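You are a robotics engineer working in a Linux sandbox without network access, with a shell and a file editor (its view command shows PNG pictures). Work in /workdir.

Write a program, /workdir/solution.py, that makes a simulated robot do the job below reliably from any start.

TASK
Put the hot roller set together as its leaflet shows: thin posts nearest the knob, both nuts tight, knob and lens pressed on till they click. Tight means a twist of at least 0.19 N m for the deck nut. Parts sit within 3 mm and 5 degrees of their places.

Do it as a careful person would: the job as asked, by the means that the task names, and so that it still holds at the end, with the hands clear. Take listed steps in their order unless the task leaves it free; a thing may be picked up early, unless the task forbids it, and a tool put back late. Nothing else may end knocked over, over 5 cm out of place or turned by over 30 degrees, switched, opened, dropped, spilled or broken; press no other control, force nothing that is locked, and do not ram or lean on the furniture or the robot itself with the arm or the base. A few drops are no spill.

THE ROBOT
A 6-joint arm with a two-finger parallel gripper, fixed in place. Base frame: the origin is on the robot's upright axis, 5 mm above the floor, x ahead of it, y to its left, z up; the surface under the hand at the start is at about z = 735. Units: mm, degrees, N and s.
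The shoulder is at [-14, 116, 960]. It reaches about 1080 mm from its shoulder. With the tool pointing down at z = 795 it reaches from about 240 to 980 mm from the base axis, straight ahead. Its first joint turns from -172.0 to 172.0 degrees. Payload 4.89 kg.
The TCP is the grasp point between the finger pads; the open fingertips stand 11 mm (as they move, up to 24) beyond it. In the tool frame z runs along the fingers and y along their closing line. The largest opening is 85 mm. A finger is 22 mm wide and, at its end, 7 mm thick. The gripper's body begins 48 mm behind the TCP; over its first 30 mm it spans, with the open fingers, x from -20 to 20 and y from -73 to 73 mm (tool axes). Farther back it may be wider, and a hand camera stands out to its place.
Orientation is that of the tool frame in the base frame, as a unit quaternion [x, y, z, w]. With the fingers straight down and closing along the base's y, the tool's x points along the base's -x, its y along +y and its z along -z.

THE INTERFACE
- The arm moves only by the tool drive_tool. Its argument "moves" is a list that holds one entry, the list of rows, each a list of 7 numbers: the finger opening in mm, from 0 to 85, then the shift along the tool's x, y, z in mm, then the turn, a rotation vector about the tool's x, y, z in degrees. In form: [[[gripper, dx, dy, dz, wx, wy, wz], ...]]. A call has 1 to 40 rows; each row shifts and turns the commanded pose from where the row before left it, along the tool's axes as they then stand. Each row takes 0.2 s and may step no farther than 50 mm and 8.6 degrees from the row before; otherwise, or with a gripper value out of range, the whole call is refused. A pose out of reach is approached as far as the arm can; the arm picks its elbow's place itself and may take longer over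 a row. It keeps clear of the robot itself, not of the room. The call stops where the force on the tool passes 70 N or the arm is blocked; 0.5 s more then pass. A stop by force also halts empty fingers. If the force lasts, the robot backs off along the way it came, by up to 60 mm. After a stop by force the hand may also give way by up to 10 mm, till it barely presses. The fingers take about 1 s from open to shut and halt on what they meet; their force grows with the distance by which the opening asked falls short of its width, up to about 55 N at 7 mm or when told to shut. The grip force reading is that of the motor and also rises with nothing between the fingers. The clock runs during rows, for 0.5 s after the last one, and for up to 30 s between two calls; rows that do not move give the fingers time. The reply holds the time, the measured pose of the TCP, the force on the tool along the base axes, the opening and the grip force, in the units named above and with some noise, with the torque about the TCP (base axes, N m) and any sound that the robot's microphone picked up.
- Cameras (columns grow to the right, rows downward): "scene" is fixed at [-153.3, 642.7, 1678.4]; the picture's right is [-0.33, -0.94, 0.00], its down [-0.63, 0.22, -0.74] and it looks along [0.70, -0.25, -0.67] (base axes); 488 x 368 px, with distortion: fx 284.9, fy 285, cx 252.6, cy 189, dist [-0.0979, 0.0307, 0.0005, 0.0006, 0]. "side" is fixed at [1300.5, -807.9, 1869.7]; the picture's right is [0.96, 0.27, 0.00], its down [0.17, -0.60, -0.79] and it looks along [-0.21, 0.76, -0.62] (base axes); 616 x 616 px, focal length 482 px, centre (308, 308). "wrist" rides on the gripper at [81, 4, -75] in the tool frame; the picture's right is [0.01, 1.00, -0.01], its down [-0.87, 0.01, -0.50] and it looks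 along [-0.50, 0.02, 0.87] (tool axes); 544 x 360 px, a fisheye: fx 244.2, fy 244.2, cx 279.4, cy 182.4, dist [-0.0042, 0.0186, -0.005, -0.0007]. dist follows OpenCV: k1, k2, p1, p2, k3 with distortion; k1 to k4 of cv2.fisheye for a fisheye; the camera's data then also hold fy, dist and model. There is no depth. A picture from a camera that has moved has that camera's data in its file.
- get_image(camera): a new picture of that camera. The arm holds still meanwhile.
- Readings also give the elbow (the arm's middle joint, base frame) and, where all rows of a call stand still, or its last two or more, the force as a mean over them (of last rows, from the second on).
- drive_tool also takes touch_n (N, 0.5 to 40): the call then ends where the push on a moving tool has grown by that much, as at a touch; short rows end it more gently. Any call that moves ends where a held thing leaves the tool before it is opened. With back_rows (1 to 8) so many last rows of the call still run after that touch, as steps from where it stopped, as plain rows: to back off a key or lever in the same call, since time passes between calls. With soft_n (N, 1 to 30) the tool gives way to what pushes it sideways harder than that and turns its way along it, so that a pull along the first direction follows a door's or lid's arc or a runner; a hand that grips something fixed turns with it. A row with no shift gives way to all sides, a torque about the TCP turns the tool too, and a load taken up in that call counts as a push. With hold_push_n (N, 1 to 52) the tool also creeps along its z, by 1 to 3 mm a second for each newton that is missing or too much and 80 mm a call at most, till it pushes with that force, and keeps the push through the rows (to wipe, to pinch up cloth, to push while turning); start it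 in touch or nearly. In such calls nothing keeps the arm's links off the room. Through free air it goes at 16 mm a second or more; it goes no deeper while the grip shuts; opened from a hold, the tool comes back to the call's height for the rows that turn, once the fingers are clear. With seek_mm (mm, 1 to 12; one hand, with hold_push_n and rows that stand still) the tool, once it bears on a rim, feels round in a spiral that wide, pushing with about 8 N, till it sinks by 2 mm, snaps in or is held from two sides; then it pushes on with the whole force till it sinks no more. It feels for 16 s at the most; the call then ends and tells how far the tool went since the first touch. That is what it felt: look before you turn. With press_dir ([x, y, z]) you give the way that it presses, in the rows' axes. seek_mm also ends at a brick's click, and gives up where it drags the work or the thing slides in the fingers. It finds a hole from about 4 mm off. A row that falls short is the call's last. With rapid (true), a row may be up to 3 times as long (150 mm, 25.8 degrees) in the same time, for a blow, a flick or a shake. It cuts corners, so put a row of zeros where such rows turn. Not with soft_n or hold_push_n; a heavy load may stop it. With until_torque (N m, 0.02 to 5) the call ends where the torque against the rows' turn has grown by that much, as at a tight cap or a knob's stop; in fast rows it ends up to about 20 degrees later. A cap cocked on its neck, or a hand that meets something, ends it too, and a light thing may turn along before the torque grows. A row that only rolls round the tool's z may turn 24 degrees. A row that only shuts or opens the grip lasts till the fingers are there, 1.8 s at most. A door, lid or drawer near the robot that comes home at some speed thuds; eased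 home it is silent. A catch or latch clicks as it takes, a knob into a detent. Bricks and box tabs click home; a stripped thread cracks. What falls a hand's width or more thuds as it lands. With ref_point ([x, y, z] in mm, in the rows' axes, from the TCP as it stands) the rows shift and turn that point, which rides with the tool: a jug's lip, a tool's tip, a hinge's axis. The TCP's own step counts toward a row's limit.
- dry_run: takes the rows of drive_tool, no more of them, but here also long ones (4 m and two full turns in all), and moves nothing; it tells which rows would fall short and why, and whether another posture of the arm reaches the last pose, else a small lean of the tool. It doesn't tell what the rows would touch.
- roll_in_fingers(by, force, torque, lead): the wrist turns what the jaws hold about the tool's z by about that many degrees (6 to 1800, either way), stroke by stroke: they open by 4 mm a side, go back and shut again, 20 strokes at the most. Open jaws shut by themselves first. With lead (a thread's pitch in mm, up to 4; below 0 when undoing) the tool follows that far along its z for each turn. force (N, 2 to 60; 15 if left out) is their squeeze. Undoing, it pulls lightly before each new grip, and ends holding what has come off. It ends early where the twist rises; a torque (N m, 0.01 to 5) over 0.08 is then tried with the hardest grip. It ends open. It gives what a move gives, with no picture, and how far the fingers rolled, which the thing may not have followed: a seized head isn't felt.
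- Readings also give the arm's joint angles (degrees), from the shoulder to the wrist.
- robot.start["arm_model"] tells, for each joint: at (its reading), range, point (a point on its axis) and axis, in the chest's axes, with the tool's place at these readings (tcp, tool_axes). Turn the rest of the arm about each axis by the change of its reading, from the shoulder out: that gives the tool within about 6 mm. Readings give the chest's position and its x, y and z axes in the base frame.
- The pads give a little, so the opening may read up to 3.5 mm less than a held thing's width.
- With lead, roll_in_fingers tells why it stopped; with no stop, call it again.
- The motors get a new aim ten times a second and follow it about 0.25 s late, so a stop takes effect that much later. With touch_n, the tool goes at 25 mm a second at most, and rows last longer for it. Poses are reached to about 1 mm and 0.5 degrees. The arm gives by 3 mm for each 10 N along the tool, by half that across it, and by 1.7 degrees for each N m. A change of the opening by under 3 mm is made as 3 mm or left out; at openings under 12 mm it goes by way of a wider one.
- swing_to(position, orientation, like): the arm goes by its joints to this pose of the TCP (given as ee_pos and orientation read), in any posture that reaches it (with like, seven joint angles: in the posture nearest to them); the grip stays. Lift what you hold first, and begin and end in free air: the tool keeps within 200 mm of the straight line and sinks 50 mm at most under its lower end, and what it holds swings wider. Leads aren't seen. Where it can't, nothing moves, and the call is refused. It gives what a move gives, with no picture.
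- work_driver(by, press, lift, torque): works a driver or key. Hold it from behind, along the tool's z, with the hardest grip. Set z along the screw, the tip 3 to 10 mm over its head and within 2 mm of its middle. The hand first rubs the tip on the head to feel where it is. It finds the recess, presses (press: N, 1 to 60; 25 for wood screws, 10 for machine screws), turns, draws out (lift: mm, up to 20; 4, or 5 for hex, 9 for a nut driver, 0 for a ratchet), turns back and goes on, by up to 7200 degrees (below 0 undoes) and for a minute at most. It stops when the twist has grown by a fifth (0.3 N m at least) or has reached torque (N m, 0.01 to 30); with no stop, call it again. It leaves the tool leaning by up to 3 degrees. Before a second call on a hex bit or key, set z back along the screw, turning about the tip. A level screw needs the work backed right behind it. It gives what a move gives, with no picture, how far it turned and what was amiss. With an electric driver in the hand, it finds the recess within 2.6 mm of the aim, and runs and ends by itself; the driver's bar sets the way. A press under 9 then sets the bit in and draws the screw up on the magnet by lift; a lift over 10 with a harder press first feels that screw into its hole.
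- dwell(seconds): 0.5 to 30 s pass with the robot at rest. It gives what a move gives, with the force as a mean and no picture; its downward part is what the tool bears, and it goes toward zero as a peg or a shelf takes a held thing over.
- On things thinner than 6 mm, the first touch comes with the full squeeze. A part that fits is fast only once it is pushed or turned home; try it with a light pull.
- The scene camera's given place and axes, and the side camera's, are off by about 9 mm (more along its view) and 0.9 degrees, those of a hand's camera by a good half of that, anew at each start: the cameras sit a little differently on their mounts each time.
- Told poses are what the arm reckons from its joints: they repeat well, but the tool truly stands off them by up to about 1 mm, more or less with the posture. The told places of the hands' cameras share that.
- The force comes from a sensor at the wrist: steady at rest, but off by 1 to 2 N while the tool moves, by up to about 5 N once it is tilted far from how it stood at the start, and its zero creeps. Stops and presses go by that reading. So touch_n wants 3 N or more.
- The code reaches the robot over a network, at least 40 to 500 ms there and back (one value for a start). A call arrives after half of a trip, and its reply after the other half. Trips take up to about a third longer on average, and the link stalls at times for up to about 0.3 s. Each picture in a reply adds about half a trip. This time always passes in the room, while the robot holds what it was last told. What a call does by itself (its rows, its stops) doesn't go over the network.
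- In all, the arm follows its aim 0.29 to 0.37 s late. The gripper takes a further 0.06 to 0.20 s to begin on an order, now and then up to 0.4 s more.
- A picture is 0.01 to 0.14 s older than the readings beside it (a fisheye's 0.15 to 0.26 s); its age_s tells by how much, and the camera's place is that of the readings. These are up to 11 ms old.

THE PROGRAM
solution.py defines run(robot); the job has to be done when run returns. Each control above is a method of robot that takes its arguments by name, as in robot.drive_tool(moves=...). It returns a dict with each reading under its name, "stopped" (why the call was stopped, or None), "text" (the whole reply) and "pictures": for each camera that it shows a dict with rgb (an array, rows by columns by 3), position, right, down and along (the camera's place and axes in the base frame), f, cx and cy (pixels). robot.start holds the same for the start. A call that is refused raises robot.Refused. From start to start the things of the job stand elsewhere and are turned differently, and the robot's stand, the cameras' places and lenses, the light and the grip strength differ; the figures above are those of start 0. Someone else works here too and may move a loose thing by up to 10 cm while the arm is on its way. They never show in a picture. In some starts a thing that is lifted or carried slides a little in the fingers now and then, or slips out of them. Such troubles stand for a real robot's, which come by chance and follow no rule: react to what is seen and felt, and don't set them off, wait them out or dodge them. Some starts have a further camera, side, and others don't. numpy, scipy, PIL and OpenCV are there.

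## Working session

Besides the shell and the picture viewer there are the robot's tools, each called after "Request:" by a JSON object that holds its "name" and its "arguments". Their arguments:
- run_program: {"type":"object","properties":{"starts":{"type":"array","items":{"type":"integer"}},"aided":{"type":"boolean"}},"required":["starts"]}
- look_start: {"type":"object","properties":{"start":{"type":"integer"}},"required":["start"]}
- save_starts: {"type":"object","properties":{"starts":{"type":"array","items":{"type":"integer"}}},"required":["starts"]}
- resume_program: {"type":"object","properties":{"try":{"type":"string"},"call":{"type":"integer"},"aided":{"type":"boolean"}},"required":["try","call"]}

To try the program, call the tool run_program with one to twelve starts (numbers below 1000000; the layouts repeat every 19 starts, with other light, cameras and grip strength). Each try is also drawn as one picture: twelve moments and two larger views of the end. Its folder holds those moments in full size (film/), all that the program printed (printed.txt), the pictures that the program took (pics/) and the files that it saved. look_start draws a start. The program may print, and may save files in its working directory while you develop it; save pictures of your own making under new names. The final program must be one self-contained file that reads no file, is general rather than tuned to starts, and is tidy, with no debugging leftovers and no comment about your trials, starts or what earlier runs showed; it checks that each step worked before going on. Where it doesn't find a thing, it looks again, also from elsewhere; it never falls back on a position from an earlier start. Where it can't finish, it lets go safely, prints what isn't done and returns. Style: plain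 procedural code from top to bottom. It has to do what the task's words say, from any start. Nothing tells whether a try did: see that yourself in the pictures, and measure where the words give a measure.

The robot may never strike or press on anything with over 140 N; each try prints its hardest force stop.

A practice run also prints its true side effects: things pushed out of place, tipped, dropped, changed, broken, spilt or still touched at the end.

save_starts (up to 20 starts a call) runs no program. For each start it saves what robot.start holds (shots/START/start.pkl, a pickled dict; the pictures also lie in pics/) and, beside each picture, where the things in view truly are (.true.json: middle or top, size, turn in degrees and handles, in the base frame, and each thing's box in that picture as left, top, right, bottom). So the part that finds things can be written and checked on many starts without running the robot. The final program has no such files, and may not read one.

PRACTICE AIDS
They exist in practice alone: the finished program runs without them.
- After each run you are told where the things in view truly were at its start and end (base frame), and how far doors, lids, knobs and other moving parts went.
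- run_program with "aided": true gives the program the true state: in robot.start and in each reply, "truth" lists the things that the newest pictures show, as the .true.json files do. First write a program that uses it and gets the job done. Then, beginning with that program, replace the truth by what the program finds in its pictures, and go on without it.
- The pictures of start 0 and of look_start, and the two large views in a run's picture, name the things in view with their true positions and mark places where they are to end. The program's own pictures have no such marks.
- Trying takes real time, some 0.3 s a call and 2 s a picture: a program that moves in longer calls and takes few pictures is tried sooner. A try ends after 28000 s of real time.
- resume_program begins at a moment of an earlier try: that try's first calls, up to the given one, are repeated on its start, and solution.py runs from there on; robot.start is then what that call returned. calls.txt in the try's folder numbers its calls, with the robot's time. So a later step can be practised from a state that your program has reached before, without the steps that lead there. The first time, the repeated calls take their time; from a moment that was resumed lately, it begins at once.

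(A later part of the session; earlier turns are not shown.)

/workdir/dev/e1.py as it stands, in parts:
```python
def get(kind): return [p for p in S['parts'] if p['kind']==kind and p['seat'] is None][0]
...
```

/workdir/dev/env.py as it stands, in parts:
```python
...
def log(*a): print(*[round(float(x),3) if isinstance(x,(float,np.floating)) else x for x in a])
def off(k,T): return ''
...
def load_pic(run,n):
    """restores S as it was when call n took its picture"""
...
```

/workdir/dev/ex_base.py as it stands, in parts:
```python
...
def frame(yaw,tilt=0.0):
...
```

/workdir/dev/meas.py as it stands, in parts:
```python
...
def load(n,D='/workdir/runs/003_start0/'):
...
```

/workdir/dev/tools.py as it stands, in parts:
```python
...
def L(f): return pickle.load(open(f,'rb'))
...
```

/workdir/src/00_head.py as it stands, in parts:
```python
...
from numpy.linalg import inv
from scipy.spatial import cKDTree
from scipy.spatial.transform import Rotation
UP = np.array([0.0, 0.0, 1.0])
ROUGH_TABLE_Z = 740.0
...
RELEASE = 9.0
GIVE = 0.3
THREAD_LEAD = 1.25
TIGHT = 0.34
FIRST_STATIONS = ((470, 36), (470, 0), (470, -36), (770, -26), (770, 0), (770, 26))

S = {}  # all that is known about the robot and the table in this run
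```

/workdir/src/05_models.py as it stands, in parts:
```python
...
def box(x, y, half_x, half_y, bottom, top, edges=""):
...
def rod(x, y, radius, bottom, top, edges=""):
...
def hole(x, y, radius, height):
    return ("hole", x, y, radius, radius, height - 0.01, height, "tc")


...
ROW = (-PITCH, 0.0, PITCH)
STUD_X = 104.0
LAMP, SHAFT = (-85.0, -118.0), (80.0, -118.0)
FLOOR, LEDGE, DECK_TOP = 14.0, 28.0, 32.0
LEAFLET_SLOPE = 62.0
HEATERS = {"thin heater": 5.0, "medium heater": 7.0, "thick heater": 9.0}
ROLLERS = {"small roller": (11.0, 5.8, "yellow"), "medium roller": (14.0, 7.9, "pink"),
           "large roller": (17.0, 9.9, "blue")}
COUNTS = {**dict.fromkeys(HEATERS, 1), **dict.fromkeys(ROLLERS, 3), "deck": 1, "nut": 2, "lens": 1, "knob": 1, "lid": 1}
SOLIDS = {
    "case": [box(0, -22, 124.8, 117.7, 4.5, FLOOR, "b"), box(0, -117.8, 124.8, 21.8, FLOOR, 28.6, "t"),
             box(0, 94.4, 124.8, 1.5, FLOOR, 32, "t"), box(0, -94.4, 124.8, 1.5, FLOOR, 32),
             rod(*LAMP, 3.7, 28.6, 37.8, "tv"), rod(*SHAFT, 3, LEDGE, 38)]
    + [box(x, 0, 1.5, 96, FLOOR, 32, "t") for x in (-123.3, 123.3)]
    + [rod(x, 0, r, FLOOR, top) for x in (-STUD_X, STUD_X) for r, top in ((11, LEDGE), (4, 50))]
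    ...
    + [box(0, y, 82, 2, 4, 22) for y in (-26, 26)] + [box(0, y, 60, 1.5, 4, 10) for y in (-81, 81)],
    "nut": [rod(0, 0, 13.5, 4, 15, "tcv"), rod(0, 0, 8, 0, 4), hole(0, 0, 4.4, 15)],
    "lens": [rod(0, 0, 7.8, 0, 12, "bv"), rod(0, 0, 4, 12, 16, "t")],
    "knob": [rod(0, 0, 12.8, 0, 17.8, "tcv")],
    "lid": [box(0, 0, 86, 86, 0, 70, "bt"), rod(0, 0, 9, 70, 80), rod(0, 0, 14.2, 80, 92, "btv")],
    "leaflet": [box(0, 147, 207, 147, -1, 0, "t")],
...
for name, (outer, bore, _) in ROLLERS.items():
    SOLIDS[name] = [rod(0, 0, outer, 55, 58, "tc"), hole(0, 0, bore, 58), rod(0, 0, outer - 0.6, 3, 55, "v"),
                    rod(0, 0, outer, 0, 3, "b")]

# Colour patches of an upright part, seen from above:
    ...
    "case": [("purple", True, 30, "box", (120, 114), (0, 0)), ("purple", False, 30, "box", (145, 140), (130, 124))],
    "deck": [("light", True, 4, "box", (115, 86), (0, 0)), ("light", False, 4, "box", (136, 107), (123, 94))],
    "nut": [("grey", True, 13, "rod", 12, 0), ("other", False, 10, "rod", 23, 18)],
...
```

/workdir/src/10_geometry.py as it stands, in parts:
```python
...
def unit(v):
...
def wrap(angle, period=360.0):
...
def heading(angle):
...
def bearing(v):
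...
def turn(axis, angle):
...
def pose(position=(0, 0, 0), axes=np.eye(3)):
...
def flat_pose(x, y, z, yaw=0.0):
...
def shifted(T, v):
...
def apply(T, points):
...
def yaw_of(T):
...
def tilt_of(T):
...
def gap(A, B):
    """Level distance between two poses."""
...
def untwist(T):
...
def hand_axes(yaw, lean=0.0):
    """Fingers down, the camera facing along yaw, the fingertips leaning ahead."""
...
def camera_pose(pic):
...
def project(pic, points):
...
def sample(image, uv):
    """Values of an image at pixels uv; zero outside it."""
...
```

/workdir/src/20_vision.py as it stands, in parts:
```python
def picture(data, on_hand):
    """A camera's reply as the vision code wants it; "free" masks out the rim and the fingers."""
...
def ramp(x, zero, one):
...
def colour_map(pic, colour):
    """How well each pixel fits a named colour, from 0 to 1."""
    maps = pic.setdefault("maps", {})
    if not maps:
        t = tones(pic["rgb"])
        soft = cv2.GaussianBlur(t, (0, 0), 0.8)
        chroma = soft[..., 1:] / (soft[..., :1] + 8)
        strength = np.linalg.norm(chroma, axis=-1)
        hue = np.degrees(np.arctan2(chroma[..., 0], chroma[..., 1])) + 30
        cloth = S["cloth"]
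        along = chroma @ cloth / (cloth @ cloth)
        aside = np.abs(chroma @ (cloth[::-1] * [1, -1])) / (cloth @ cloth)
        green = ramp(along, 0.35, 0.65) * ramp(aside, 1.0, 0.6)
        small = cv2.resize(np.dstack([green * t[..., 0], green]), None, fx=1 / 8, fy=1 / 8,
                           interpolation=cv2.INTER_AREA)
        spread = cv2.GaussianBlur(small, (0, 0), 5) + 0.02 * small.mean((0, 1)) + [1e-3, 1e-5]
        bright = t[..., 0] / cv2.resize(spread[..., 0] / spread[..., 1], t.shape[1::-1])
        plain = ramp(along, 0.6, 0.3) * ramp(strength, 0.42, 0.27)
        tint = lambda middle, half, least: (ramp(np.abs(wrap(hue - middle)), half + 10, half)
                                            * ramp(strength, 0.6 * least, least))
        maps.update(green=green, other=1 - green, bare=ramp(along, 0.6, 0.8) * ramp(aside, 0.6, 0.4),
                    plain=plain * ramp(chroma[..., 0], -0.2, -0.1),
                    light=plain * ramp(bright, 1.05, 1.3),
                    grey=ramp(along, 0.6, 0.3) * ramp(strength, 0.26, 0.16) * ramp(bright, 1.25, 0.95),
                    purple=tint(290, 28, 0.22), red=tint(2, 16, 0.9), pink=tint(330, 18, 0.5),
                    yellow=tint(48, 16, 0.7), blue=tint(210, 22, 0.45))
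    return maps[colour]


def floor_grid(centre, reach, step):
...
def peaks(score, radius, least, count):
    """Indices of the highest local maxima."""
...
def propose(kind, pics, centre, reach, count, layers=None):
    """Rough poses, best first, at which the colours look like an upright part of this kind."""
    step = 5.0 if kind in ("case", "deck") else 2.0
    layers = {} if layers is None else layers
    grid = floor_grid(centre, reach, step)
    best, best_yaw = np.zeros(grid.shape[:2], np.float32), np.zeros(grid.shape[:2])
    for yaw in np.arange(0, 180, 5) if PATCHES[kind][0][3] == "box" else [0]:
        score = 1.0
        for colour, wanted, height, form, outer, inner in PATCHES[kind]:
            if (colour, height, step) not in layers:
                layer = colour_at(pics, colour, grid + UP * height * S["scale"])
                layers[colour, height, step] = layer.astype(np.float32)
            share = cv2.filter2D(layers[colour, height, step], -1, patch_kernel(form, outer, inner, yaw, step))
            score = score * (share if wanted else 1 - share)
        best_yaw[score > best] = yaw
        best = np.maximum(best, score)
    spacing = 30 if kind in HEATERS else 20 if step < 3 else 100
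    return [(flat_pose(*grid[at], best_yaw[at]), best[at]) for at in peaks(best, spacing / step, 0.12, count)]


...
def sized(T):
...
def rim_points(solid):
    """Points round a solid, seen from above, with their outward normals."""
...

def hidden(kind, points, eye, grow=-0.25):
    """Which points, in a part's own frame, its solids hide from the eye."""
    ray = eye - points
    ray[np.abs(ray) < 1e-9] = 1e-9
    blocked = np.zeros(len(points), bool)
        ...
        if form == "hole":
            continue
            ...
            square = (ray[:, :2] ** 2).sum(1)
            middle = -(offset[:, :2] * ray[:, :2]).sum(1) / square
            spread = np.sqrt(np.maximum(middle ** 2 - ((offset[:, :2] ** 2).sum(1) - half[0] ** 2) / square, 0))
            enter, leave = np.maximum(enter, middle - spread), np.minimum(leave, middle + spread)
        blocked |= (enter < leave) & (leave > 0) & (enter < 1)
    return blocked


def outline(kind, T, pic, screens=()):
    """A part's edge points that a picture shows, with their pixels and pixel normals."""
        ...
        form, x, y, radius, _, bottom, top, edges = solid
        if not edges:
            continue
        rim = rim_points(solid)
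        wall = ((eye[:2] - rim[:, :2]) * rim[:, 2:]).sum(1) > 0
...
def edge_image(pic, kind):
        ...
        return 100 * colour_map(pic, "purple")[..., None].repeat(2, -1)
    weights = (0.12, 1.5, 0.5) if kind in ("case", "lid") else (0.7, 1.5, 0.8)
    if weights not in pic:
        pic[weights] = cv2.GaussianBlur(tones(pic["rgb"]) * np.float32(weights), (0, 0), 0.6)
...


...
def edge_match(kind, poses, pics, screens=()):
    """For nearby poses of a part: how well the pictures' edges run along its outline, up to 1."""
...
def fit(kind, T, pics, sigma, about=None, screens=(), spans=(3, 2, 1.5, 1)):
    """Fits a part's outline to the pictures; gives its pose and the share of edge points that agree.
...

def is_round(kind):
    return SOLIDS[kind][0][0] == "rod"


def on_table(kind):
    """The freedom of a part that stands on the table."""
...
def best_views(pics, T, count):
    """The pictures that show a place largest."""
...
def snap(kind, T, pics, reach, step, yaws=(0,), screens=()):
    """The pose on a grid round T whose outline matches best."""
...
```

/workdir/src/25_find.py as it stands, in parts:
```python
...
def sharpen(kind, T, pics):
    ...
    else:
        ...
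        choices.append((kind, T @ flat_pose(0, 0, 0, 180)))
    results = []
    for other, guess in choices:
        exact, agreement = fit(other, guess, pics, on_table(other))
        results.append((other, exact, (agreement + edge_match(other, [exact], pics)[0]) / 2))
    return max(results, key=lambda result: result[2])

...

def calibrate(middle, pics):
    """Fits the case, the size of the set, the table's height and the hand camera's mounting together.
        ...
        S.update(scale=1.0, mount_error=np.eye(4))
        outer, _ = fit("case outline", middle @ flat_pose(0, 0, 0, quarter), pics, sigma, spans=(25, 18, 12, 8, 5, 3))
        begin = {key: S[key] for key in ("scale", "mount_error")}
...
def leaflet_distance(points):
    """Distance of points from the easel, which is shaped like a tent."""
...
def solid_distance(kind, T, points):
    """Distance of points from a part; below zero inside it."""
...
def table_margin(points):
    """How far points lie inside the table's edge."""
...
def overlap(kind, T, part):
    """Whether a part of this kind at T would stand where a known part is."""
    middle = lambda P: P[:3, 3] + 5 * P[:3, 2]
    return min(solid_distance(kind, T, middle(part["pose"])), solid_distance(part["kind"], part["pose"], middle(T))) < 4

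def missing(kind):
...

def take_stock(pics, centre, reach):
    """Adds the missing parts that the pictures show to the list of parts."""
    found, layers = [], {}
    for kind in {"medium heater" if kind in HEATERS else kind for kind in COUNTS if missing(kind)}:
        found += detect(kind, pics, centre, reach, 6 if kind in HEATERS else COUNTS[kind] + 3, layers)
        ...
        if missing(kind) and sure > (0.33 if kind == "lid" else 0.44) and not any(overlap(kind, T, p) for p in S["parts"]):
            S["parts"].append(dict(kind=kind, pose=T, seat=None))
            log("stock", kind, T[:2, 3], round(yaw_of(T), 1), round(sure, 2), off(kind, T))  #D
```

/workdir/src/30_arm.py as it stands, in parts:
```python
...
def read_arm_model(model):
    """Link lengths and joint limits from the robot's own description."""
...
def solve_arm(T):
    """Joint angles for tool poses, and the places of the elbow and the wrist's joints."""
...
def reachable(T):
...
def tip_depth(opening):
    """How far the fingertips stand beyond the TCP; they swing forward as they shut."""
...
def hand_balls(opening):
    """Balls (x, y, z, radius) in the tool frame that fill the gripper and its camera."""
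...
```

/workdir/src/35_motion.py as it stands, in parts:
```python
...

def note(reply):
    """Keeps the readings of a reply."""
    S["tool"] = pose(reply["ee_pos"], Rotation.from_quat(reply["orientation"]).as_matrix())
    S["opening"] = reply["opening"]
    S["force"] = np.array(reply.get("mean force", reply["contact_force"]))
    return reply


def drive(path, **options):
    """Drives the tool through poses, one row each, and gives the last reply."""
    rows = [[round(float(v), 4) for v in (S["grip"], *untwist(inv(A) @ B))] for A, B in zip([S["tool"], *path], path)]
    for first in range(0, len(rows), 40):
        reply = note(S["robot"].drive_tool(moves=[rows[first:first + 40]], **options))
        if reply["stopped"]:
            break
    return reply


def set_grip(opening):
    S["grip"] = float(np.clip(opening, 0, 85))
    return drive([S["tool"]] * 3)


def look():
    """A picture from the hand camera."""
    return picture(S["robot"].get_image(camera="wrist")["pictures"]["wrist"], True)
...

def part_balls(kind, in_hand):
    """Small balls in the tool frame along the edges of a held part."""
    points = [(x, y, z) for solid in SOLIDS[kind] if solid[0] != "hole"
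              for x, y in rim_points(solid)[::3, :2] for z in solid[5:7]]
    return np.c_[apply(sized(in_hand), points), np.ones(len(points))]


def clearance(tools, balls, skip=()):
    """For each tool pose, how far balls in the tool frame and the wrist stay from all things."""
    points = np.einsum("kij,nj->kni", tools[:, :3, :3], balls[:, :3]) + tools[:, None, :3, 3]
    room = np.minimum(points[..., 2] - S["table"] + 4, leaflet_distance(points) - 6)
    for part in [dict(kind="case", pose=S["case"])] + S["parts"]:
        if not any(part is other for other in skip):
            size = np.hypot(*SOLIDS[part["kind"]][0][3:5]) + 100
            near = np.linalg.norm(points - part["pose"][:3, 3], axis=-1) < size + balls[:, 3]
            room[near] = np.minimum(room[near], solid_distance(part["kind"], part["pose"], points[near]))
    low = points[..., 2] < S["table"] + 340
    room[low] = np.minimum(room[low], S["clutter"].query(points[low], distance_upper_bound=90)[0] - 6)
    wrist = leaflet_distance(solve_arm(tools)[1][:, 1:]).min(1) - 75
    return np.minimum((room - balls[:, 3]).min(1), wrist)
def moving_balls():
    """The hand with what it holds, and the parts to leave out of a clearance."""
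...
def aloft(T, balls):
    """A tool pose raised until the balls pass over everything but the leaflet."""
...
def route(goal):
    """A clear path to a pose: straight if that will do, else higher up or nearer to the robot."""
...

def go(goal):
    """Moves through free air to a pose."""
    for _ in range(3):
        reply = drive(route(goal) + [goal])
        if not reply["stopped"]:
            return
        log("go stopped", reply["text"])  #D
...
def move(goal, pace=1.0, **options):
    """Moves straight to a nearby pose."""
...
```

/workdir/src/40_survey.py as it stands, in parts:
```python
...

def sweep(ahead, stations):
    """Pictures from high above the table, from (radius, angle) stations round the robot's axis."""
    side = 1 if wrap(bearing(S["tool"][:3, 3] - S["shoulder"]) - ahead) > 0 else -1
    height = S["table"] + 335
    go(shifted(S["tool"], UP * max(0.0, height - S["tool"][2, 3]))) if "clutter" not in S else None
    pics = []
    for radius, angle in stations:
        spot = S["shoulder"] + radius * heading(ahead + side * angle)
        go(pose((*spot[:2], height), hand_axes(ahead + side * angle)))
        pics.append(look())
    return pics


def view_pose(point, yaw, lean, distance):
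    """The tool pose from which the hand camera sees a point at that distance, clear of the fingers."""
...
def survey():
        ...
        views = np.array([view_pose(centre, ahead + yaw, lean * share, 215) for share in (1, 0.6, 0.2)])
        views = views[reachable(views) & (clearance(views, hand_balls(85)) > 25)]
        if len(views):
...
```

```bash
cd /workdir && cp -r src dev/src_old && python3 - <<'E'
import re
def sub(f,a,b,n=1):
    s=open('src/'+f).read(); assert a in s,(f,a); open('src/'+f,'w').write(s.replace(a,b) if n==0 else s.replace(a,b,n))
sub('00_head.py','from scipy.spatial import cKDTree','from scipy.ndimage import gaussian_filter, map_coordinates\nfrom scipy.spatial import cKDTree')
sub('00_head.py','''FIRST_STATIONS = ((470, 36), (470, 0), (470, -36), (770, -26), (770, 0), (770, 26))
''','''TRIES = 9
FIRST_STATIONS = ((470, 36), (470, 0), (470, -36), (770, -26), (770, 0), (770, 26))
MORE_STATIONS = ((430, 54), (430, 18), (430, -18), (430, -54), (640, -42), (640, -14), (640, 14), (640, 42),
                 (800, 36), (800, 12), (800, -12), (800, -36))
''')
sub('05_models.py','''    return ("hole", x, y, radius, radius, height - 0.01, height, "tc")''','''    return ("hole", x, y, radius, radius, height - 0.01, height, "tc" if height > 2 else "bc")''')
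sub('05_models.py','''    "nut": [rod(0, 0, 13.5, 4, 15, "tcv"), rod(0, 0, 8, 0, 4), hole(0, 0, 4.4, 15)],
    "lens": [rod(0, 0, 7.8, 0, 12, "bv"), rod(0, 0, 4, 12, 16, "t")],
    "knob": [rod(0, 0, 12.8, 0, 17.8, "tcv")],
    "lid": [box(0, 0, 86, 86, 0, 70, "bt"), rod(0, 0, 9, 70, 80), rod(0, 0, 14.2, 80, 92, "btv")],''',
'''    "nut": [rod(0, 0, 13.5, 4, 15, "tcv"), rod(0, 0, 8, 0, 4), hole(0, 0, 4.4, 15), hole(0, 0, 4.4, 0)],
    "lens": [rod(0, 0, 7.8, 0, 12, "bv"), rod(0, 0, 4, 12, 16, "t"), hole(0, 0, 4.2, 0)],
    "knob": [rod(0, 0, 12.8, 0, 17.8, "tcv"), hole(0, 0, 3.4, 0)],
    "lid": [box(0, 0, 86.2, 86.2, 0, 66, "bt"), rod(0, 0, 10.3, 66, 76, "b"), rod(0, 0, 14, 76, 91.2, "btv")],''')
sub('05_models.py','''    SOLIDS[name] = [rod(0, 0, outer, 55, 58, "tc"), hole(0, 0, bore, 58), rod(0, 0, outer - 0.6, 3, 55, "v"),
                    rod(0, 0, outer, 0, 3, "b")]
''','''    SOLIDS[name] = [rod(0, 0, outer - 0.7, 4.3, 54, "bv"), rod(0, 0, outer, 54, 58.3, "bt"), rod(0, 0, outer, 0, 4.3),
                    hole(0, 0, bore, 56.8), hole(0, 0, bore, 1.5)]

COLOURS = {**dict.fromkeys(HEATERS, "plain"), **{name: roller[2] for name, roller in ROLLERS.items()},
           "deck": "light", "nut": "grey", "lens": "red", "knob": "light", "lid": "purple"}
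SMALL = ("nut", "lens", "knob")

# The leaflet's steps: (part, its place in the case, how high over that it enters, how high it rests unfastened).
STEPS = ([(name, (0, y, FLOOR), 4, 0) for name, y in zip(HEATERS, ROW)]
         + [("deck", (0, 0, LEDGE), 50, 0)]
         + [("nut", (x, 0, DECK_TOP), 18, 6.4) for x in (-STUD_X, STUD_X)]
         + [(name, (x, y, DECK_TOP), 46, 0) for name, y in list(zip(ROLLERS, ROW))[::-1] for x in ROW]
         + [("lens", (*LAMP, 29), 10, 2.5), ("knob", (*SHAFT, 29), 10, 2.5), ("lid", (0, 0, DECK_TOP), 58, 0)])
''')
sub('05_models.py','''    "deck": [("light", True, 4''','''    "case outline": [("other", True, 30, "box", (120, 114), (0, 0)), ("purple", True, 26, "box", (127, 120), (119, 112)),
                     ("purple", False, 30, "box", (145, 140), (132, 126))],
    "deck": [("light", True, 4''')
sub('20_vision.py','step = 5.0 if kind in ("case", "deck") else 2.0','step = 5.0 if kind in ("case", "case outline", "deck") else 2.0')
sub('20_vision.py','(leave > 0) & (enter < 1)','(leave * np.linalg.norm(ray, axis=1) > 2.5) & (enter < 1)')
sub('20_vision.py','''        if not edges:
            continue
''','''        if form != "hole" and tilt_of(T) > 30:
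            edges += "btv" if form == "rod" else "bt"
        if not edges:
            continue
''')
sub('20_vision.py','''    weights = (0.12, 1.5, 0.5) if kind in ("case", "lid") else (0.7, 1.5, 0.8)
''','''    weights = (0.12, 1.5, 0.5) if kind in ("case", "lid") else (0.3, 1.5, 1.2) if kind in ROLLERS else (0.7, 1.5, 0.8)
''')
sub('20_vision.py','''def is_round(kind):''','''def assess(kind, T, pics, sigma, screens=(), **options):
    """Fits a part; gives its pose and how sure that is, up to 1."""
    T, agreement = fit(kind, T, pics, sigma, screens=screens, **options)
    return T, (agreement + edge_match(kind, [T], pics, screens)[0]) / 2


def is_round(kind):''')
sub('20_vision.py','''def hidden(kind''','''def corners(solid):
    """Points along the lower and upper edge of a solid."""
    return np.array([(x, y, z) for x, y in rim_points(solid)[::3, :2] for z in solid[5:7]])


def hull(kind):
    return np.vstack([corners(solid) for solid in SOLIDS[kind] if solid[0] != "hole"])


def middle(kind, T):
    return apply(sized(T), (0, 0, max(solid[6] for solid in SOLIDS[kind]) / 2))


def hidden(kind''')
sub('25_find.py','''    results = []
    for other, guess in choices:
        exact, agreement = fit(other, guess, pics, on_table(other))
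        results.append((other, exact, (agreement + edge_match(other, [exact], pics)[0]) / 2))
''','''    results = [(other, *assess(other, guess, pics, on_table(other))) for other, guess in choices]
''')
s=open('src/25_find.py').read()
s=s.replace('def calibrate(middle, pics)','def calibrate(rough, pics)').replace('"case outline", middle @','"case outline", rough @')
s=s.replace('''    middle = lambda P: P[:3, 3] + 5 * P[:3, 2]
    return min(solid_distance(kind, T, middle(part["pose"])), solid_distance(part["kind"], part["pose"], middle(T))) < 4''','''    return min(solid_distance(kind, T, middle(part["kind"], part["pose"])),
               solid_distance(part["kind"], part["pose"], middle(kind, T))) < 6''')
open('src/25_find.py','w').write(s)
s=open('src/20_vision.py').read()
s=s.replace('''            middle = -(offset[:, :2] * ray[:, :2]).sum(1) / square
            spread = np.sqrt(np.maximum(middle ** 2''','''            nearest = -(offset[:, :2] * ray[:, :2]).sum(1) / square
            spread = np.sqrt(np.maximum(nearest ** 2''').replace('np.maximum(enter, middle - spread), np.minimum(leave, middle + spread)','np.maximum(enter, nearest - spread), np.minimum(leave, nearest + spread)').replace('lambda middle, half, least: (ramp(np.abs(wrap(hue - middle))','lambda wanted, half, least: (ramp(np.abs(wrap(hue - wanted))')
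open('src/20_vision.py','w').write(s)
s=open('src/40_survey.py').read(); open('src/40_survey.py','w').write(re.sub(r'\bmiddle\b','rough',s))
E
cat > /tmp/a.py <<'E'
exec(open('/workdir/dev/env.py').read())
for run in ('010_start4','010_start7'):
    calls=L(f'/workdir/runs/{run}/calls.pkl'); prev=None
    for c in calls:
        if c[1]!='get_image': continue
        st=pickle.loads(c[4]); h=st['held']
        if h is None or h['kind'] not in ROLLERS:
            if prev: print()
            prev=None; continue
        p=load_pic(run,c[0])
        if prev is None: ih=S['in_hand']; prev=1; print(run,c[0],h['kind'][:3],end=' ')
        else: prev+=1
        if prev>3: continue
        T,sure=assess(h['kind'],p['tool']@ih,[p],(2,.5,2,.3,3,2),about=p['tool'],spans=(5,3,2,1.5,1))
        print(round(sure,2),untwist(inv(p['tool'])@T@inv(ih))[[0,2,4]],end=' | ')
E
python3 /tmp/a.py; python3 - <<'E'
exec(open('/workdir/dev/env.py').read())
for s in (0,19):
    print([(t['name'][-8:],t['centre'],t['yaw']) for t in json.load(open(f'/workdir/shots/{s}/pics/000_scene.true.json'))['things'] if 'hot' not in t['name']])
E
```

```text
010_start4 233 lar 0.71 [-0.37 -0.04 -0.04] | 0.71 [-0.41  0.02  0.1 ] | 0.75 [-0.45  0.02  0.19] | 
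010_start4 278 lar 0.71 [-0.64  0.36  0.01] | 0.67 [-0.56  0.23  0.05] | 0.7 [-0.45  0.07 -0.03] | 
010_start4 323 lar 0.74 [-0.43 -0.07 -0.06] | 0.7 [-0.58  0.18  0.  ] | 0.73 [-0.5   0.06  0.03] | 
010_start4 344 med 0.72 [-0.51  0.31  0.51] | 0.72 [-0.48  0.18  0.06] | 0.7 [-0.42  0.13 -0.01] | 
010_start4 365 med 0.75 [-0.3  -0.15  0.23] | 0.74 [-0.43 -0.02  0.07] | 0.71 [-0.29 -0.31 -0.04] | 
010_start4 386 med 0.76 [-0.41 -0.03  0.45] | 0.73 [-0.28 -0.18  0.2 ] | 0.74 [-0.46  0.01  0.2 ] | 
010_start4 431 sma 0.71 [-0.34  0.36 -0.17] | 0.7 [-0.59  0.74 -0.27] | 0.72 [-0.6   0.71 -0.15] | 
010_start4 452 sma 0.72 [-0.16  0.22 -0.13] | 0.71 [-0.21  0.22 -0.18] | 0.71 [-0.19  0.18 -0.27] | 
010_start4 473 sma 0.7 [-0.48  0.36 -0.15] | 0.68 [-0.28  0.09 -0.31] | 0.68 [-0.55  0.46 -0.25] | 
010_start7 242 lar 0.68 [-0.29 -0.03  0.05] | 0.68 [-0.31  0.02  0.06] | 0.69 [-0.29 -0.05  0.14] | 
010_start7 263 lar 0.71 [-0.37 -0.17  0.  ] | 0.66 [-0.53  0.1   0.04] | 0.65 [-0.45  0.07  0.05] | 
010_start7 284 lar 0.69 [-0.37 -0.26  0.11] | 0.72 [-0.43 -0.17  0.15] | 0.72 [-0.44 -0.15  0.12] | 
010_start7 305 med 0.72 [-0.2  -0.03  0.32] | 0.71 [-0.5   0.37  0.22] | 0.7 [-0.3   0.07  0.15] | 
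010_start7 326 med 0.71 [-0.44 -0.38  0.21] | -0.01 [ 0.  0. -0.] | 0.09 [ 0.11 -0.65 -0.46] | 
010_start7 371 med 0.74 [-0.16 -0.26  0.37] | 0.73 [-0.16 -0.24  0.33] | 0.74 [-0.09 -0.32  0.19] | 
010_start7 392 sma 0.71 [0.16 0.25 0.12] | 0.69 [-0.13  0.48  0.11] | 0.72 [-0.09  0.44  0.14] | 
010_start7 413 sma 0.73 [-0.27  0.11  0.08] | 0.7 [-0.36  0.15 -0.02] | 0.76 [-0.64  0.51  0.06] | 
010_start7 434 sma 0.72 [-0.4   0.1  -0.02] | 0.71 [-0.4   0.09 -0.07] | 0.68 [-0.46  0.1  -0.02] | 
[('ler case', [646.0, 257.0, 759.0], -45.0), ('t heater', [398.0, 243.0, 766.0], 74.0), ('t heater', [468.0, 447.0, 766.0], 83.0), ('t heater', [210.0, 350.0, 766.0], 114.0), ('ler deck', [1063.0, 167.0, 745.0], -47.0), ('ller lid', [511.0, 658.0, 779.0], -42.0), ('deck nut', [556.0, 384.0, 742.0], 26.0)]
[('ler case', [646.0, 257.0, 759.0], -45.0), ('t heater', [397.0, 243.0, 766.0], 74.0), ('t heater', [468.0, 447.0, 766.0], 83.0), ('t heater', [210.0, 350.0, 766.0], 114.0), ('ler deck', [1063.0, 167.0, 745.0], -47.0), ('ller lid', [511.0, 658.0, 779.0], -41.0), ('deck nut', [556.0, 384.0, 742.0], 26.0)]
```

```bash
cd /workdir && cat > dev/sub.py <<'E'
def sub(f,a,b):
    s=open('/workdir/src/'+f).read(); assert s.count(a)==1,(f,a,s.count(a)); open('/workdir/src/'+f,'w').write(s.replace(a,b))
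def cut(f,name,new=''):
    """replaces a top-level function"""
    import re
    s=open('/workdir/src/'+f).read(); m=re.search(r'^def %s\(.*?(?=^\n\n(?:def |# -)|\Z)'%name,s,re.S|re.M); assert m,(f,name)
    if new: s=s[:m.start()]+new.strip('\n')+'\n'+s[m.end():]
    else: s=s[:m.start()-2]+s[m.end():]
    open('/workdir/src/'+f,'w').write(s)
E
python3 - <<'E'
exec(open('/workdir/dev/sub.py').read())
cut('35_motion.py','note','''
def note(reply):
    """Keeps the readings of a reply."""
    S["tool"] = pose(reply["ee_pos"], Rotation.from_quat(reply["orientation"]).as_matrix())
    S["opening"] = reply["opening"]
    S["force"] = np.array(reply.get("mean force", reply["contact_force"]))
    S["clicked"] |= any(sound in str(reply.get("heard")) for sound in ("snap", "click"))
    return reply
''')
cut('35_motion.py','drive','''
def drive(path, **options):
    """Drives the tool through poses, one row each, and gives the last reply."""
    rows = [[round(float(v), 4) for v in (S["grip"], *untwist(inv(A) @ B))] for A, B in zip([S["tool"], *path], path)]
    for first in range(0, len(rows), 40):
        reply = note(S["robot"].drive_tool(moves=[rows[first:first + 40]], **options))
        if reply["stopped"]:
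            break
    part = S["held"]
    if part is not None and ("left the tool" in str(reply["stopped"]) or S["opening"] < 0.8):
        note(S["robot"].drive_tool(moves=[[[0.0] * 7] * 5]))
        if S["opening"] < 0.8:
            S["held"] = None
            forget(part)
        raise RuntimeError(f"the {part['kind']} slipped")
    return reply
''')
cut('35_motion.py','part_balls','''
def part_balls(kind, in_hand):
    """Small balls in the tool frame along the edges of a held part."""
    points = apply(sized(in_hand), hull(kind))
    return np.c_[points, np.ones(len(points))]


def room_at(points, skip=(), clutter=True):
    """How far points are from the things on the table; exact up to about 90 mm."""
    room = leaflet_distance(points) - 6
    for part in [dict(kind="case", pose=S["case"])] + S["parts"]:
        if not any(part is other for other in skip):
            size = np.hypot(*SOLIDS[part["kind"]][0][3:5]) + 130
            near = np.linalg.norm(points - middle(part["kind"], part["pose"]), axis=-1) < size
            room[near] = np.minimum(room[near], solid_distance(part["kind"], part["pose"], points[near]))
    low = (points[..., 2] < S["table"] + 340) & clutter
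    room[low] = np.minimum(room[low], S["clutter"].query(points[low], distance_upper_bound=130)[0] - 6)
    return room
''')
cut('35_motion.py','clearance','''
def clearance(tools, balls, skip=()):
    """For each tool pose, how far balls in the tool frame and the wrist stay from all things."""
    points = np.einsum("kij,nj->kni", tools[:, :3, :3], balls[:, :3]) + tools[:, None, :3, 3]
    room = np.minimum(room_at(points, skip), points[..., 2] - S["table"] + np.where(balls[:, 3] < 6, 4, -4))
    joints = solve_arm(tools)[1][:, 1:]
    wrist = np.minimum(leaflet_distance(joints), joints[..., 2] - S["table"] - 55).min(1) - 75
    return np.minimum((room - balls[:, 3]).min(1), wrist)
''')
cut('35_motion.py','go','''
def go(goal):
    """Moves through free air to a pose."""
    if drive(route(goal) + [goal])["stopped"]:
        raise RuntimeError("the arm was stopped on its way")
''')
cut('35_motion.py','rise')
cut('35_motion.py','holding','''
def hover(tool):
    """A tool pose drawn back along the fingers, far enough to look at what was between them."""
    return tool @ pose((0, 0, -max(aloft(tool, hand_balls(30))[2, 3] - tool[2, 3], 60)))
''')
sub('25_find.py','''def take_stock(pics, centre, reach):
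    """Adds the missing parts that the pictures show to the list of parts."""
    found, layers = [], {}
    for kind in {"medium heater" if kind in HEATERS else kind for kind in COUNTS if missing(kind)}:''','''def forget(part):
    S["parts"] = [other for other in S["parts"] if other is not part]


def remember(kind, T):
    """Adds a loose part to the list; what was taken for clutter there is this part."""
    S["parts"].append(dict(kind=kind, pose=T, seat=None))
    points = S["clutter"].data
    feet = points * (1, 1, 0) + UP * (S["table"] + 5)
    S["clutter"] = cKDTree(points[solid_distance(kind, T, feet) > 25])


def take_stock(kinds, pics, centre, reach):
    """Adds the missing parts that the pictures show upright on the table to the list of parts."""
    found, layers = [], {}
    for kind in {"medium heater" if kind in HEATERS else kind for kind in kinds if missing(kind)}:''')
sub('25_find.py','''            S["parts"].append(dict(kind=kind, pose=T, seat=None))
            log''','''            remember(kind, T)
            log''')
sub('40_survey.py','take_stock(pics,','take_stock(COUNTS, pics,')
cut('40_survey.py','sweep','''
def sweep(ahead, stations):
    """Pictures from high above the table, from (radius, angle) stations round the robot's axis."""
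    side = 1 if wrap(bearing(S["tool"][:3, 3] - S["shoulder"]) - ahead) > 0 else -1
    height = S["table"] + 335
    if "clutter" not in S:
        go(shifted(S["tool"], UP * max(0.0, height - S["tool"][2, 3])))
    pics = []
    for radius, angle in stations:
        spot = S["shoulder"] + radius * heading(ahead + side * angle)
        go(pose((*spot[:2], height), hand_axes(ahead + side * angle)))
        pics.append(look())
    return pics
''')
E
cat > src/45_search.py <<'E'


# ------------------------------------------- finding what has moved or fallen

def screens_for(part, place):
    """The things near a place that may hide a part there."""
    others = [(other["kind"], other["pose"]) for other in S["parts"]
              if other is not part and gap(other["pose"], place) < 250]
    return others if part == "case" else others + [("case", S["case"])]


def in_sight(kind, T, pics, screens):
    """Whether the pictures show enough of a place to tell if the part is there."""
    near = [pic for pic in pics if np.linalg.norm(camera_pose(pic)[:3, 3] - T[:3, 3]) < 520]
    seen, whole = (sum(len(outline(kind, T, pic, hiding)[0]) for pic in near) for hiding in (screens, ()))
    return seen > max(0.4 * whole, 60 if kind == "case" else 15)


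def relocate(part, pics):
    """Measures a loose part anew; tells whether it is still about where it was."""
    kind, T = part["kind"], part["pose"]
    screens = screens_for(part, T)
    if not in_sight(kind, T, pics, screens):
        return True
    freedom = on_table(kind) if tilt_of(T) < 30 else (3, 3, 0, 0, 0, 4)
    T, sure = assess(kind, snap(kind, T, pics, 4, 1, screens=screens), pics, freedom, screens,
                     about=pose(middle(kind, T)))
    log("relocate", kind, round(sure, 2), untwist(inv(part["pose"]) @ T), off(kind, T)) if len(pics) == 1 or sure < 0.5 else None  #D
    if sure < (0.3 if kind == "lid" else 0.42):
        return False
    part["pose"] = T
    return True


def place_case(T):
    """Takes a new pose for the case and moves the parts that are in it along."""
    for part in S["parts"]:
        if part["seat"] is not None:
            part["pose"] = T @ inv(S["case"]) @ part["pose"]
    S["case"] = T


def measure_case(pics):
    """Measures the case anew; tells whether it is still about where it was."""
    screens = screens_for("case", S["case"])
    if sum(len(outline("case", S["case"], pic, screens)[0]) for pic in pics) < 60:
        return True
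    T, agreement = fit("case", S["case"], pics, on_table("case"), screens=screens, spans=(4, 3, 2, 1.5, 1))
    log("case", round(agreement, 2), untwist(inv(S["case"]) @ T), off("case", T)) if agreement < 0.7 or gap(T, S["case"]) > 0.8 else None  #D
    if agreement > 0.5:
        place_case(T)
    return agreement > 0.5


def find_case():
    """Looks for the case round its former place."""
    pics = look_round(S["case"][:3, 3], 340)
    screens = [(S["held"]["kind"], S["held"]["pose"])] if S["held"] else []
    best = (0.4, None)
    for rough, _ in propose("case outline", pics, S["case"][:3, 3], 330, 2):
        rough = flat_pose(*rough[:3, 3], yaw_of(S["case"]) + wrap(yaw_of(rough) - yaw_of(S["case"]), 90))
        rough = rough @ flat_pose(0, 22 * S["scale"], 0)
        inside = [(part["kind"], rough @ inv(S["case"]) @ part["pose"]) for part in S["parts"] if part["seat"]]
        rough = snap("case", rough, pics, 16, 2, np.arange(-6, 6.1, 1), inside + screens)
        T, agreement = fit("case", rough, pics, on_table("case"), screens=inside + screens)
        log("find_case", agreement, off("case", T))  #D
        best = max(best, (agreement, T), key=lambda result: result[0])
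    if best[1] is None:
        raise RuntimeError("the case was not found again")
    place_case(best[1])


def best_view(point, eye):
    """The handiest tool pose that puts the hand camera at a place and shows it a point, or None."""
    balls, skip = moving_balls()
    views = []
    for yaw in range(0, 360, 15):
        for lean in (-15, 0, 12, 25, 38, 50):
            axes = hand_axes(yaw, lean)
            x, y, z = (point - eye) @ axes
            down, aside = np.degrees(np.arctan2([-x, abs(y)], z))
            if -1 < down < 33 and aside < 35:
                view = pose(eye - axes @ S["mount"][:3, 3], axes)
                effort = np.linalg.norm(solve_arm(view)[0][3:] - solve_arm(S["tool"])[0][3:])
                views.append((abs(down - 17) + aside / 2 + effort / 3, view))
    views = np.array([view for _, view in sorted(views, key=lambda entry: entry[0])]).reshape(-1, 4, 4)
    views = views[reachable(views) & (clearance(views, np.vstack([balls, hand_balls(85)]), skip) > 25)]
    return next((view for view in views if reachable(aloft(view, balls))), None)


def look_round(point, distance):
    """Up to four pictures of a place from different sides."""
    if S["held"] is None:
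        S["grip"] = 85.0
    back, pics = bearing(S["shoulder"] - point), []
    for side, slant in ((90, 33), (0, 30), (-90, 33), (180, 30), (50, 48), (-50, 48), (0, 5), (25, 60), (-25, 60)):
        ray = turn(UP, back + side) @ turn((0, 1, 0), slant) @ UP
        for farther in (0, 45, 110):
            view = best_view(point, point + ray * (distance + farther)) if len(pics) < 4 else None
            if view is not None:
                go(view)
                pics.append(look())
                break
    return pics or [look()]


def unexplained(kind, pic):
    """The part of a picture that shows the table, less the known things that look like this kind."""
    centre, size, yaw = S["outline"]
    foot, stretch = S["leaflet"]
    run, rise, _ = 294 * stretch * heading(LEAFLET_SLOPE)
    shapes = [apply(flat_pose(*centre, S["table"], yaw), corners(box(0, 0, size[0] / 2, size[1] / 2, 0, 0))),
              apply(foot, [(x * stretch, y, z) for x in np.linspace(-212, 212, 9)
                           for y, z in ((-4, 0), (run, rise), (2 * run, 0))])]
    for part in S["parts"]:
        pale = COLOURS[kind] in ("plain", "light", "grey") and (kind, part["kind"]) != ("nut", "deck")
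        if pale or part["kind"] == kind:
            shapes += [apply(sized(part["pose"]), corners(solid)) for solid in SOLIDS[part["kind"]]]
    mask = np.zeros(pic["free"].shape, np.uint8)
    for points in shapes:
        cv2.fillConvexPoly(mask, cv2.convexHull(np.round(project(pic, points)).astype(np.int32)), int(points is shapes[0]))
    return cv2.erode(mask, np.ones((5, 5), np.uint8)) * pic["free"]


def likeness(kind, pics, centre, reach, step):
    """A grid in space, and how much its points have this kind's colour where nothing known stands."""
    grid = floor_grid(centre, reach, step)[:, :, None] + UP * np.arange(0, 190 if kind == "lid" else 130, step)[:, None]
    sums = 0.0
    for pic in pics:
        mask = unexplained(kind, pic)
        sums = sums + sample(np.dstack([mask * colour_map(pic, COLOURS[kind]), mask]), project(pic, grid))
    fill = (sums[..., 0] / (sums[..., 1] + 0.6)) ** 2
    likely = grid[fill > 0.1]
    fill[fill > 0.1] *= (room_at(likely, clutter=False) > 0) & (table_margin(likely) > -15)
    return grid, fill


def core(kind):
    """Points just inside a part, where it shows its own colour."""
    solids = SOLIDS[kind][:1] if kind in ROLLERS else SOLIDS[kind][1:] if kind == "lid" else SOLIDS[kind]
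    shells = [corners(solid) for solid in solids if solid[0] != "hole"]
    return np.vstack([shell + share * (shell.mean(0) - shell) for shell in shells for share in (0.1, 0.4)])


def clues(kind, pics, centre, reach):
    """Places where a missing part may lie, the likeliest first."""
    grid, fill = likeness(kind, pics, centre, reach, 5)
    size = np.ptp(core(kind), axis=0).max()
    soft = gaussian_filter(fill, np.array([1, 1, 0]) * np.sqrt(size) / 5 + (0, 0, 0.7), mode="constant")
    places = peaks(soft.max(2), max(size, 50) / 5, 0.12, 3)
    log("clues", kind, [(grid[at][soft[at].argmax()].round(), round(float(soft[at].max()), 2)) for at in places])  #D
    return [grid[at][soft[at].argmax()] for at in places]


def guesses(kind, pics, spot):
    """Poses of any attitude near a place that fill the part with its colour, as (pose, fill), best first."""
    points = core(kind) * S["scale"]
    points = points[::len(points) // 150 * 2 + 1]
    centre, size = points.mean(0), np.ptp(points, axis=0).max()
    step = np.clip(size / 30, 1.5, 4)
    grid, fill = likeness(kind, pics, spot, size + 30, step)
    fill = 0.7 * fill + 0.3 * gaussian_filter(fill, 3, mode="constant")

    def score(places, turns):
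        cells = (np.einsum("kij,nj->kni", turns.as_matrix(), points - centre) + places[:, None] - grid[0, 0, 0]) / step
        return map_coordinates(fill, [cells[..., 1], cells[..., 0], cells[..., 2]], order=1).mean(1)

    random, count = np.random.default_rng(0), 300
    chance = fill.ravel().astype(float) ** 4 + 1e-12
    places = grid.reshape(-1, 3)[random.choice(fill.size, count, p=chance / chance.sum())]
    turns = Rotation.from_quat(random.normal(size=(count, 4)))
    best = score(places, turns)
    for spread in np.geomspace(1, 0.04, 250):
        new_places = places + random.normal(size=(count, 3)) * spread * size / 6
        new_turns = Rotation.from_rotvec(random.normal(size=(count, 3)) * spread / 2) * turns
        new = score(new_places, new_turns)
        better = (new > best)[:, None]
        places, best = np.where(better, new_places, places), np.maximum(new, best)
        turns = Rotation.from_quat(np.where(better, new_turns.as_quat(), turns.as_quat()))
    return [(pose(places[i], turns[i].as_matrix()) @ pose(-centre), best[i]) for i in np.argsort(-best)]


def identify(kind, pics, spot):
    """The pose, in any attitude, of a part near a place, and how sure that is."""
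    found = guesses(kind, pics, spot)
    starts = []
    for T, _ in found:
        if len(starts) < 6 and all(np.abs(untwist(inv(T) @ other)[:5]).max() > 8 for other in starts):
            starts.append(T)
    centre, own = middle(kind, starts[0]), middle(kind, np.eye(4))
    if kind in SMALL:
        attitudes = [(0, 0), (0, 180)] + [(yaw, tilt) for tilt in (40, 90, 140) for yaw in range(0, 360, 30 if tilt == 90 else 60)]
        starts += [pose(centre, turn(UP, yaw) @ turn((0, 1, 0), tilt)) @ pose(-own) for yaw, tilt in attitudes]
    elif kind == "deck":
        level = [T if tilt_of(T) < 90 else T @ pose((0, 0, 8), turn((1, 0, 0), 180)) for T in starts[:3]]
        starts = [T @ flat_pose(0, 0, 0, yaw) for T in level for yaw in (0, 180)]
    screens = screens_for(None, starts[0])
    freedom = (5, 5, 5, 15, 15, 0 if is_round(kind) else 15)
    spans = (4, 3, 3, 2, 1.5, 1) if kind in SMALL else (9, 7, 5, 4, 3, 2, 1.5, 1)
    results = [assess(kind, T, pics, freedom, screens, about=T @ pose(own), spans=spans) for T in starts]
    T, sure = max(results, key=lambda result: result[1])
    log("identify", kind, "fill", found[0][1], "sure", sure, "tilt", tilt_of(T), "low", apply(sized(T), hull(kind))[:, 2].min() - S["table"], middle(kind, T), off(kind, T), sorted({(round(r[1], 2), int(tilt_of(r[0]) / 10 + 0.5) * 10) for r in results})[::-1][:5])  #D
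    if is_round(kind):
        T = pose(T[:3, 3], turn(UP, bearing(T[:3, 2])) @ turn((0, 1, 0), tilt_of(T)))
    return T, sure * min(1.0, 3 * found[0][1])


def track_down(kind, pics, centre, reach):
    """Looks closely at the places where a missing part may lie, till it is found."""
    for spot in clues(kind, pics, centre, reach):
        if missing(kind) and room_at(spot[None], clutter=False)[0] > 0:
            close = look_round(spot, 175 if is_round(kind) else 260)
            kinds = [other for other in HEATERS if missing(other)] if kind in HEATERS else [kind]
            which, T, sure = max(((other, *identify(other, close, spot)) for other in kinds), key=lambda f: f[2])
            if sure > 0.4 and not any(part["kind"] == which and overlap(which, T, part) for part in S["parts"]):
                remember(which, T)


def review(pics, centre, reach):
    """Brings the case and the list of parts up to date with new pictures."""
    if not measure_case(best_views(pics, S["case"], 3)):
        find_case()
    covered = any(part["kind"] == "deck" and part["seat"] for part in S["parts"]) or missing("deck")
    for part in S["parts"]:
        if part["seat"] is None or part["kind"] in HEATERS and not covered:
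            if not relocate(part, best_views(pics, part["pose"], 3)):
                forget(part)
    take_stock([kind for kind in COUNTS if kind not in SMALL], pics, centre, reach)
    for kind in ("deck", "lid", *HEATERS, *ROLLERS, *SMALL):
        if missing(kind):
            track_down(kind, pics, centre, reach)


def search_near(point):
    spot = np.r_[point[:2], S["table"]]
    review(look_round(spot, 340), spot, 350)


def search_table():
    S["grip"] = 85.0
    centre = np.r_[S["outline"][0], S["table"]]
    review(sweep(bearing(centre - S["shoulder"]), MORE_STATIONS), centre, np.hypot(*S["outline"][1]) / 2)
E
cat > src/50_handle.py <<'E'


# ------------------------------------------------------- picking and placing

def holds(kind):
    """Where a part may be held: (x, y, height of the fingertips, least height, width, cost)."""
    if kind == "deck":
        return ([(x, 0, 7, 5.5, 56, 0) for x in (-27, 27)]
                + [(x, y, 7, 5.5, 56 if y == 0 else 4, 6 + abs(x) / 10 + abs(y) / 10)
                   for x in (-64, -27, 27, 64) for y in (-26, 0, 26) if (abs(x), y) != (27, 0)])
    if kind in HEATERS:
        return [(x, 0, 32, 15, 2 * HEATERS[kind], abs(x) / 3) for x in ROW]
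    if kind in ROLLERS:
        return [(0, 0, 32, 0, 2 * ROLLERS[kind][0], 0)]
    return [{"nut": (0, 0, 4, 1.5, 27, 0), "lens": (0, 0, 3, 1.5, 15.6, 0), "knob": (0, 0, 3, 1.5, 25.6, 0),
             "lid": (0, 0, 72, 68, 28.4, 0)}[kind]]


def grips(kind, tilted):
    """Ways to hold a part, as (tool pose in the part's frame, width, cost)."""
    scale, top, found = S["scale"], 2 * middle(kind, np.eye(4))[2], []
    leans = (0, 8, 16, 24, 35, 45) + (55, 70, 90, 110, 125, 135, 145, 180) * tilted
    for x, y, height, least, width, cost in holds(kind):
        width *= scale
        for lean in {side * lean for lean in leans for side in (-1, 1)}:
            along, across, _ = np.abs(heading(lean))
            reach = np.sign(lean) * min(8 * across, (10 if kind in HEATERS else width / 2) - 1.5 - 11 * along)
            level = max(height * scale + 12 * across * (height == 32), least * scale + 11 * across)
            if kind in SMALL and tilted:
                level = top / 2 if abs(lean) == 90 else level if abs(lean) < 90 else top - 1.5 - 11 * across
                level += 3 * np.sign(abs(lean) - 90) * (kind == "lens" and across > 0.5)
            for yaw in range(0, 360, 180 if kind == "deck" else 15):
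                axes = hand_axes(yaw, lean)
                tip = np.array([x * scale, y * scale, level]) + heading(yaw) * reach * (tilted and across > 0.5)
                askew = 4 * abs(heading(yaw)[0]) if kind in HEATERS else 0.0
                found.append((pose(tip - axes[:, 2] * tip_depth(width), axes), width, cost + askew))
        if is_round(kind) and tilted:
            for yaw in (90, -90):
                axes = turn((0, 1, 0), -90) @ hand_axes(yaw)
                found.append((pose((5 - tip_depth(top), 0, top / 2), axes), top, 15))
    return [(tool, width, cost) for tool, width, cost in found for balls in [hand_balls(width + 6)]
            if (solid_distance(kind, np.eye(4), apply(tool, balls[:, :3])) > balls[:, 3]).all()]


def seat_pose(seat):
    """A place in the case, given as (x, y, z) at nominal size and perhaps a yaw, in the base frame."""
    return S["case"] @ flat_pose(*np.array(seat[:3]) * S["scale"], *seat[3:])


def approach_cost(part, tools, places, opening):
    """How awkward it is to come to these tool poses and leave them; infinite where it can't be done."""
    balls, edge = hand_balls(opening), hull(part["kind"])
    leans = np.degrees(np.arccos(np.clip(-tools[:, 2, 2], -1, 1)))
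    roll = np.abs(solve_arm(tools)[0][:, 5])
    cost = np.full(len(tools), np.inf)
    for i in np.flatnonzero(reachable(tools) & (leans < 58) & (roll < 166)):
        carried = np.c_[apply(sized(inv(tools[i]) @ places[i]), edge), np.ones(len(edge))]
        ends = np.array([aloft(tools[i], carried), hover(tools[i])])
        if reachable(ends).all():
            way = [tools[i]] + [tools[i] + t * (end - tools[i]) for end in ends for t in (0.08, 0.2, 0.4, 0.7, 1)]
            room = clearance(np.array(way), balls, [part]).min()
            if room > 0.5:
                cost[i] = 40 / (min(room, 14) + 1) + roll[i] / 90 + leans[i] / 6 + 1.5 * (leans[i] > 4)
    return cost


def ways_to_pick(part):
    """The grips that the arm can reach, best first, as (cost, tool pose in the part's frame, width, opening)."""
    kind, T = part["kind"], part["pose"]
    found = grips(kind, bool(tilt_of(T) > 30))
    if kind in ROLLERS:
        end_for_end = pose(2 * middle(kind, np.eye(4)), turn((1, 0, 0), 180))
        found += [(end_for_end @ tool, width, cost) for tool, width, cost in found]
    level = min(abs((T @ tool)[2, 1]) for tool, _, _ in found) + 0.15
    ways = []
    for tool, width, cost in found:
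        if abs((T @ tool)[2, 1]) < level and (T @ tool)[2, 2] < -0.5:
            for spare in (13, 6):
                total = cost + 13 - spare + approach_cost(part, (T @ tool)[None], [T], width + spare)[0]
                if total < np.inf:
                    ways.append((total, tool, width, width + spare))
                    break
    return sorted(ways, key=lambda way: way[0])


def right_way_up(kind, in_hand):
    """A roller's ends are alike: the one nearer to the hand counts as its top."""
    if kind in ROLLERS and in_hand[2, 2] > 0.1:
        return in_hand @ pose(2 * middle(kind, np.eye(4)), turn((1, 0, 0), 180))
    return in_hand


def best_turn(part, in_hand, width, seat):
    """The seat with the yaw that suits a grip best, and its cost."""
    kind = part["kind"]
    yaws = np.arange(0, 360, 15 if is_round(kind) else {"deck": 360, "lid": 90}.get(kind, 180))
    places = np.array([seat_pose((*seat[:3], yaw)) for yaw in yaws])
    costs = approach_cost(part, places @ inv(in_hand), places, width + RELEASE)
    return (*seat[:3], yaws[costs.argmin()]), costs.min()


def direct_way(part, ways, seat):
    """The best grip that takes a part straight to its seat, or None."""
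    kind, best = part["kind"], (np.inf, None)
    for way in ways:
        cost, tool, width, _ = way
        in_hand = right_way_up(kind, inv(tool))
        off_middle = np.linalg.norm(apply(tool, (0, 0, tip_depth(width)))[:2])
        if cost + 2.6 < best[0] and 180 - tilt_of(in_hand) < (17 if kind == "deck" else 25) and off_middle < 33:
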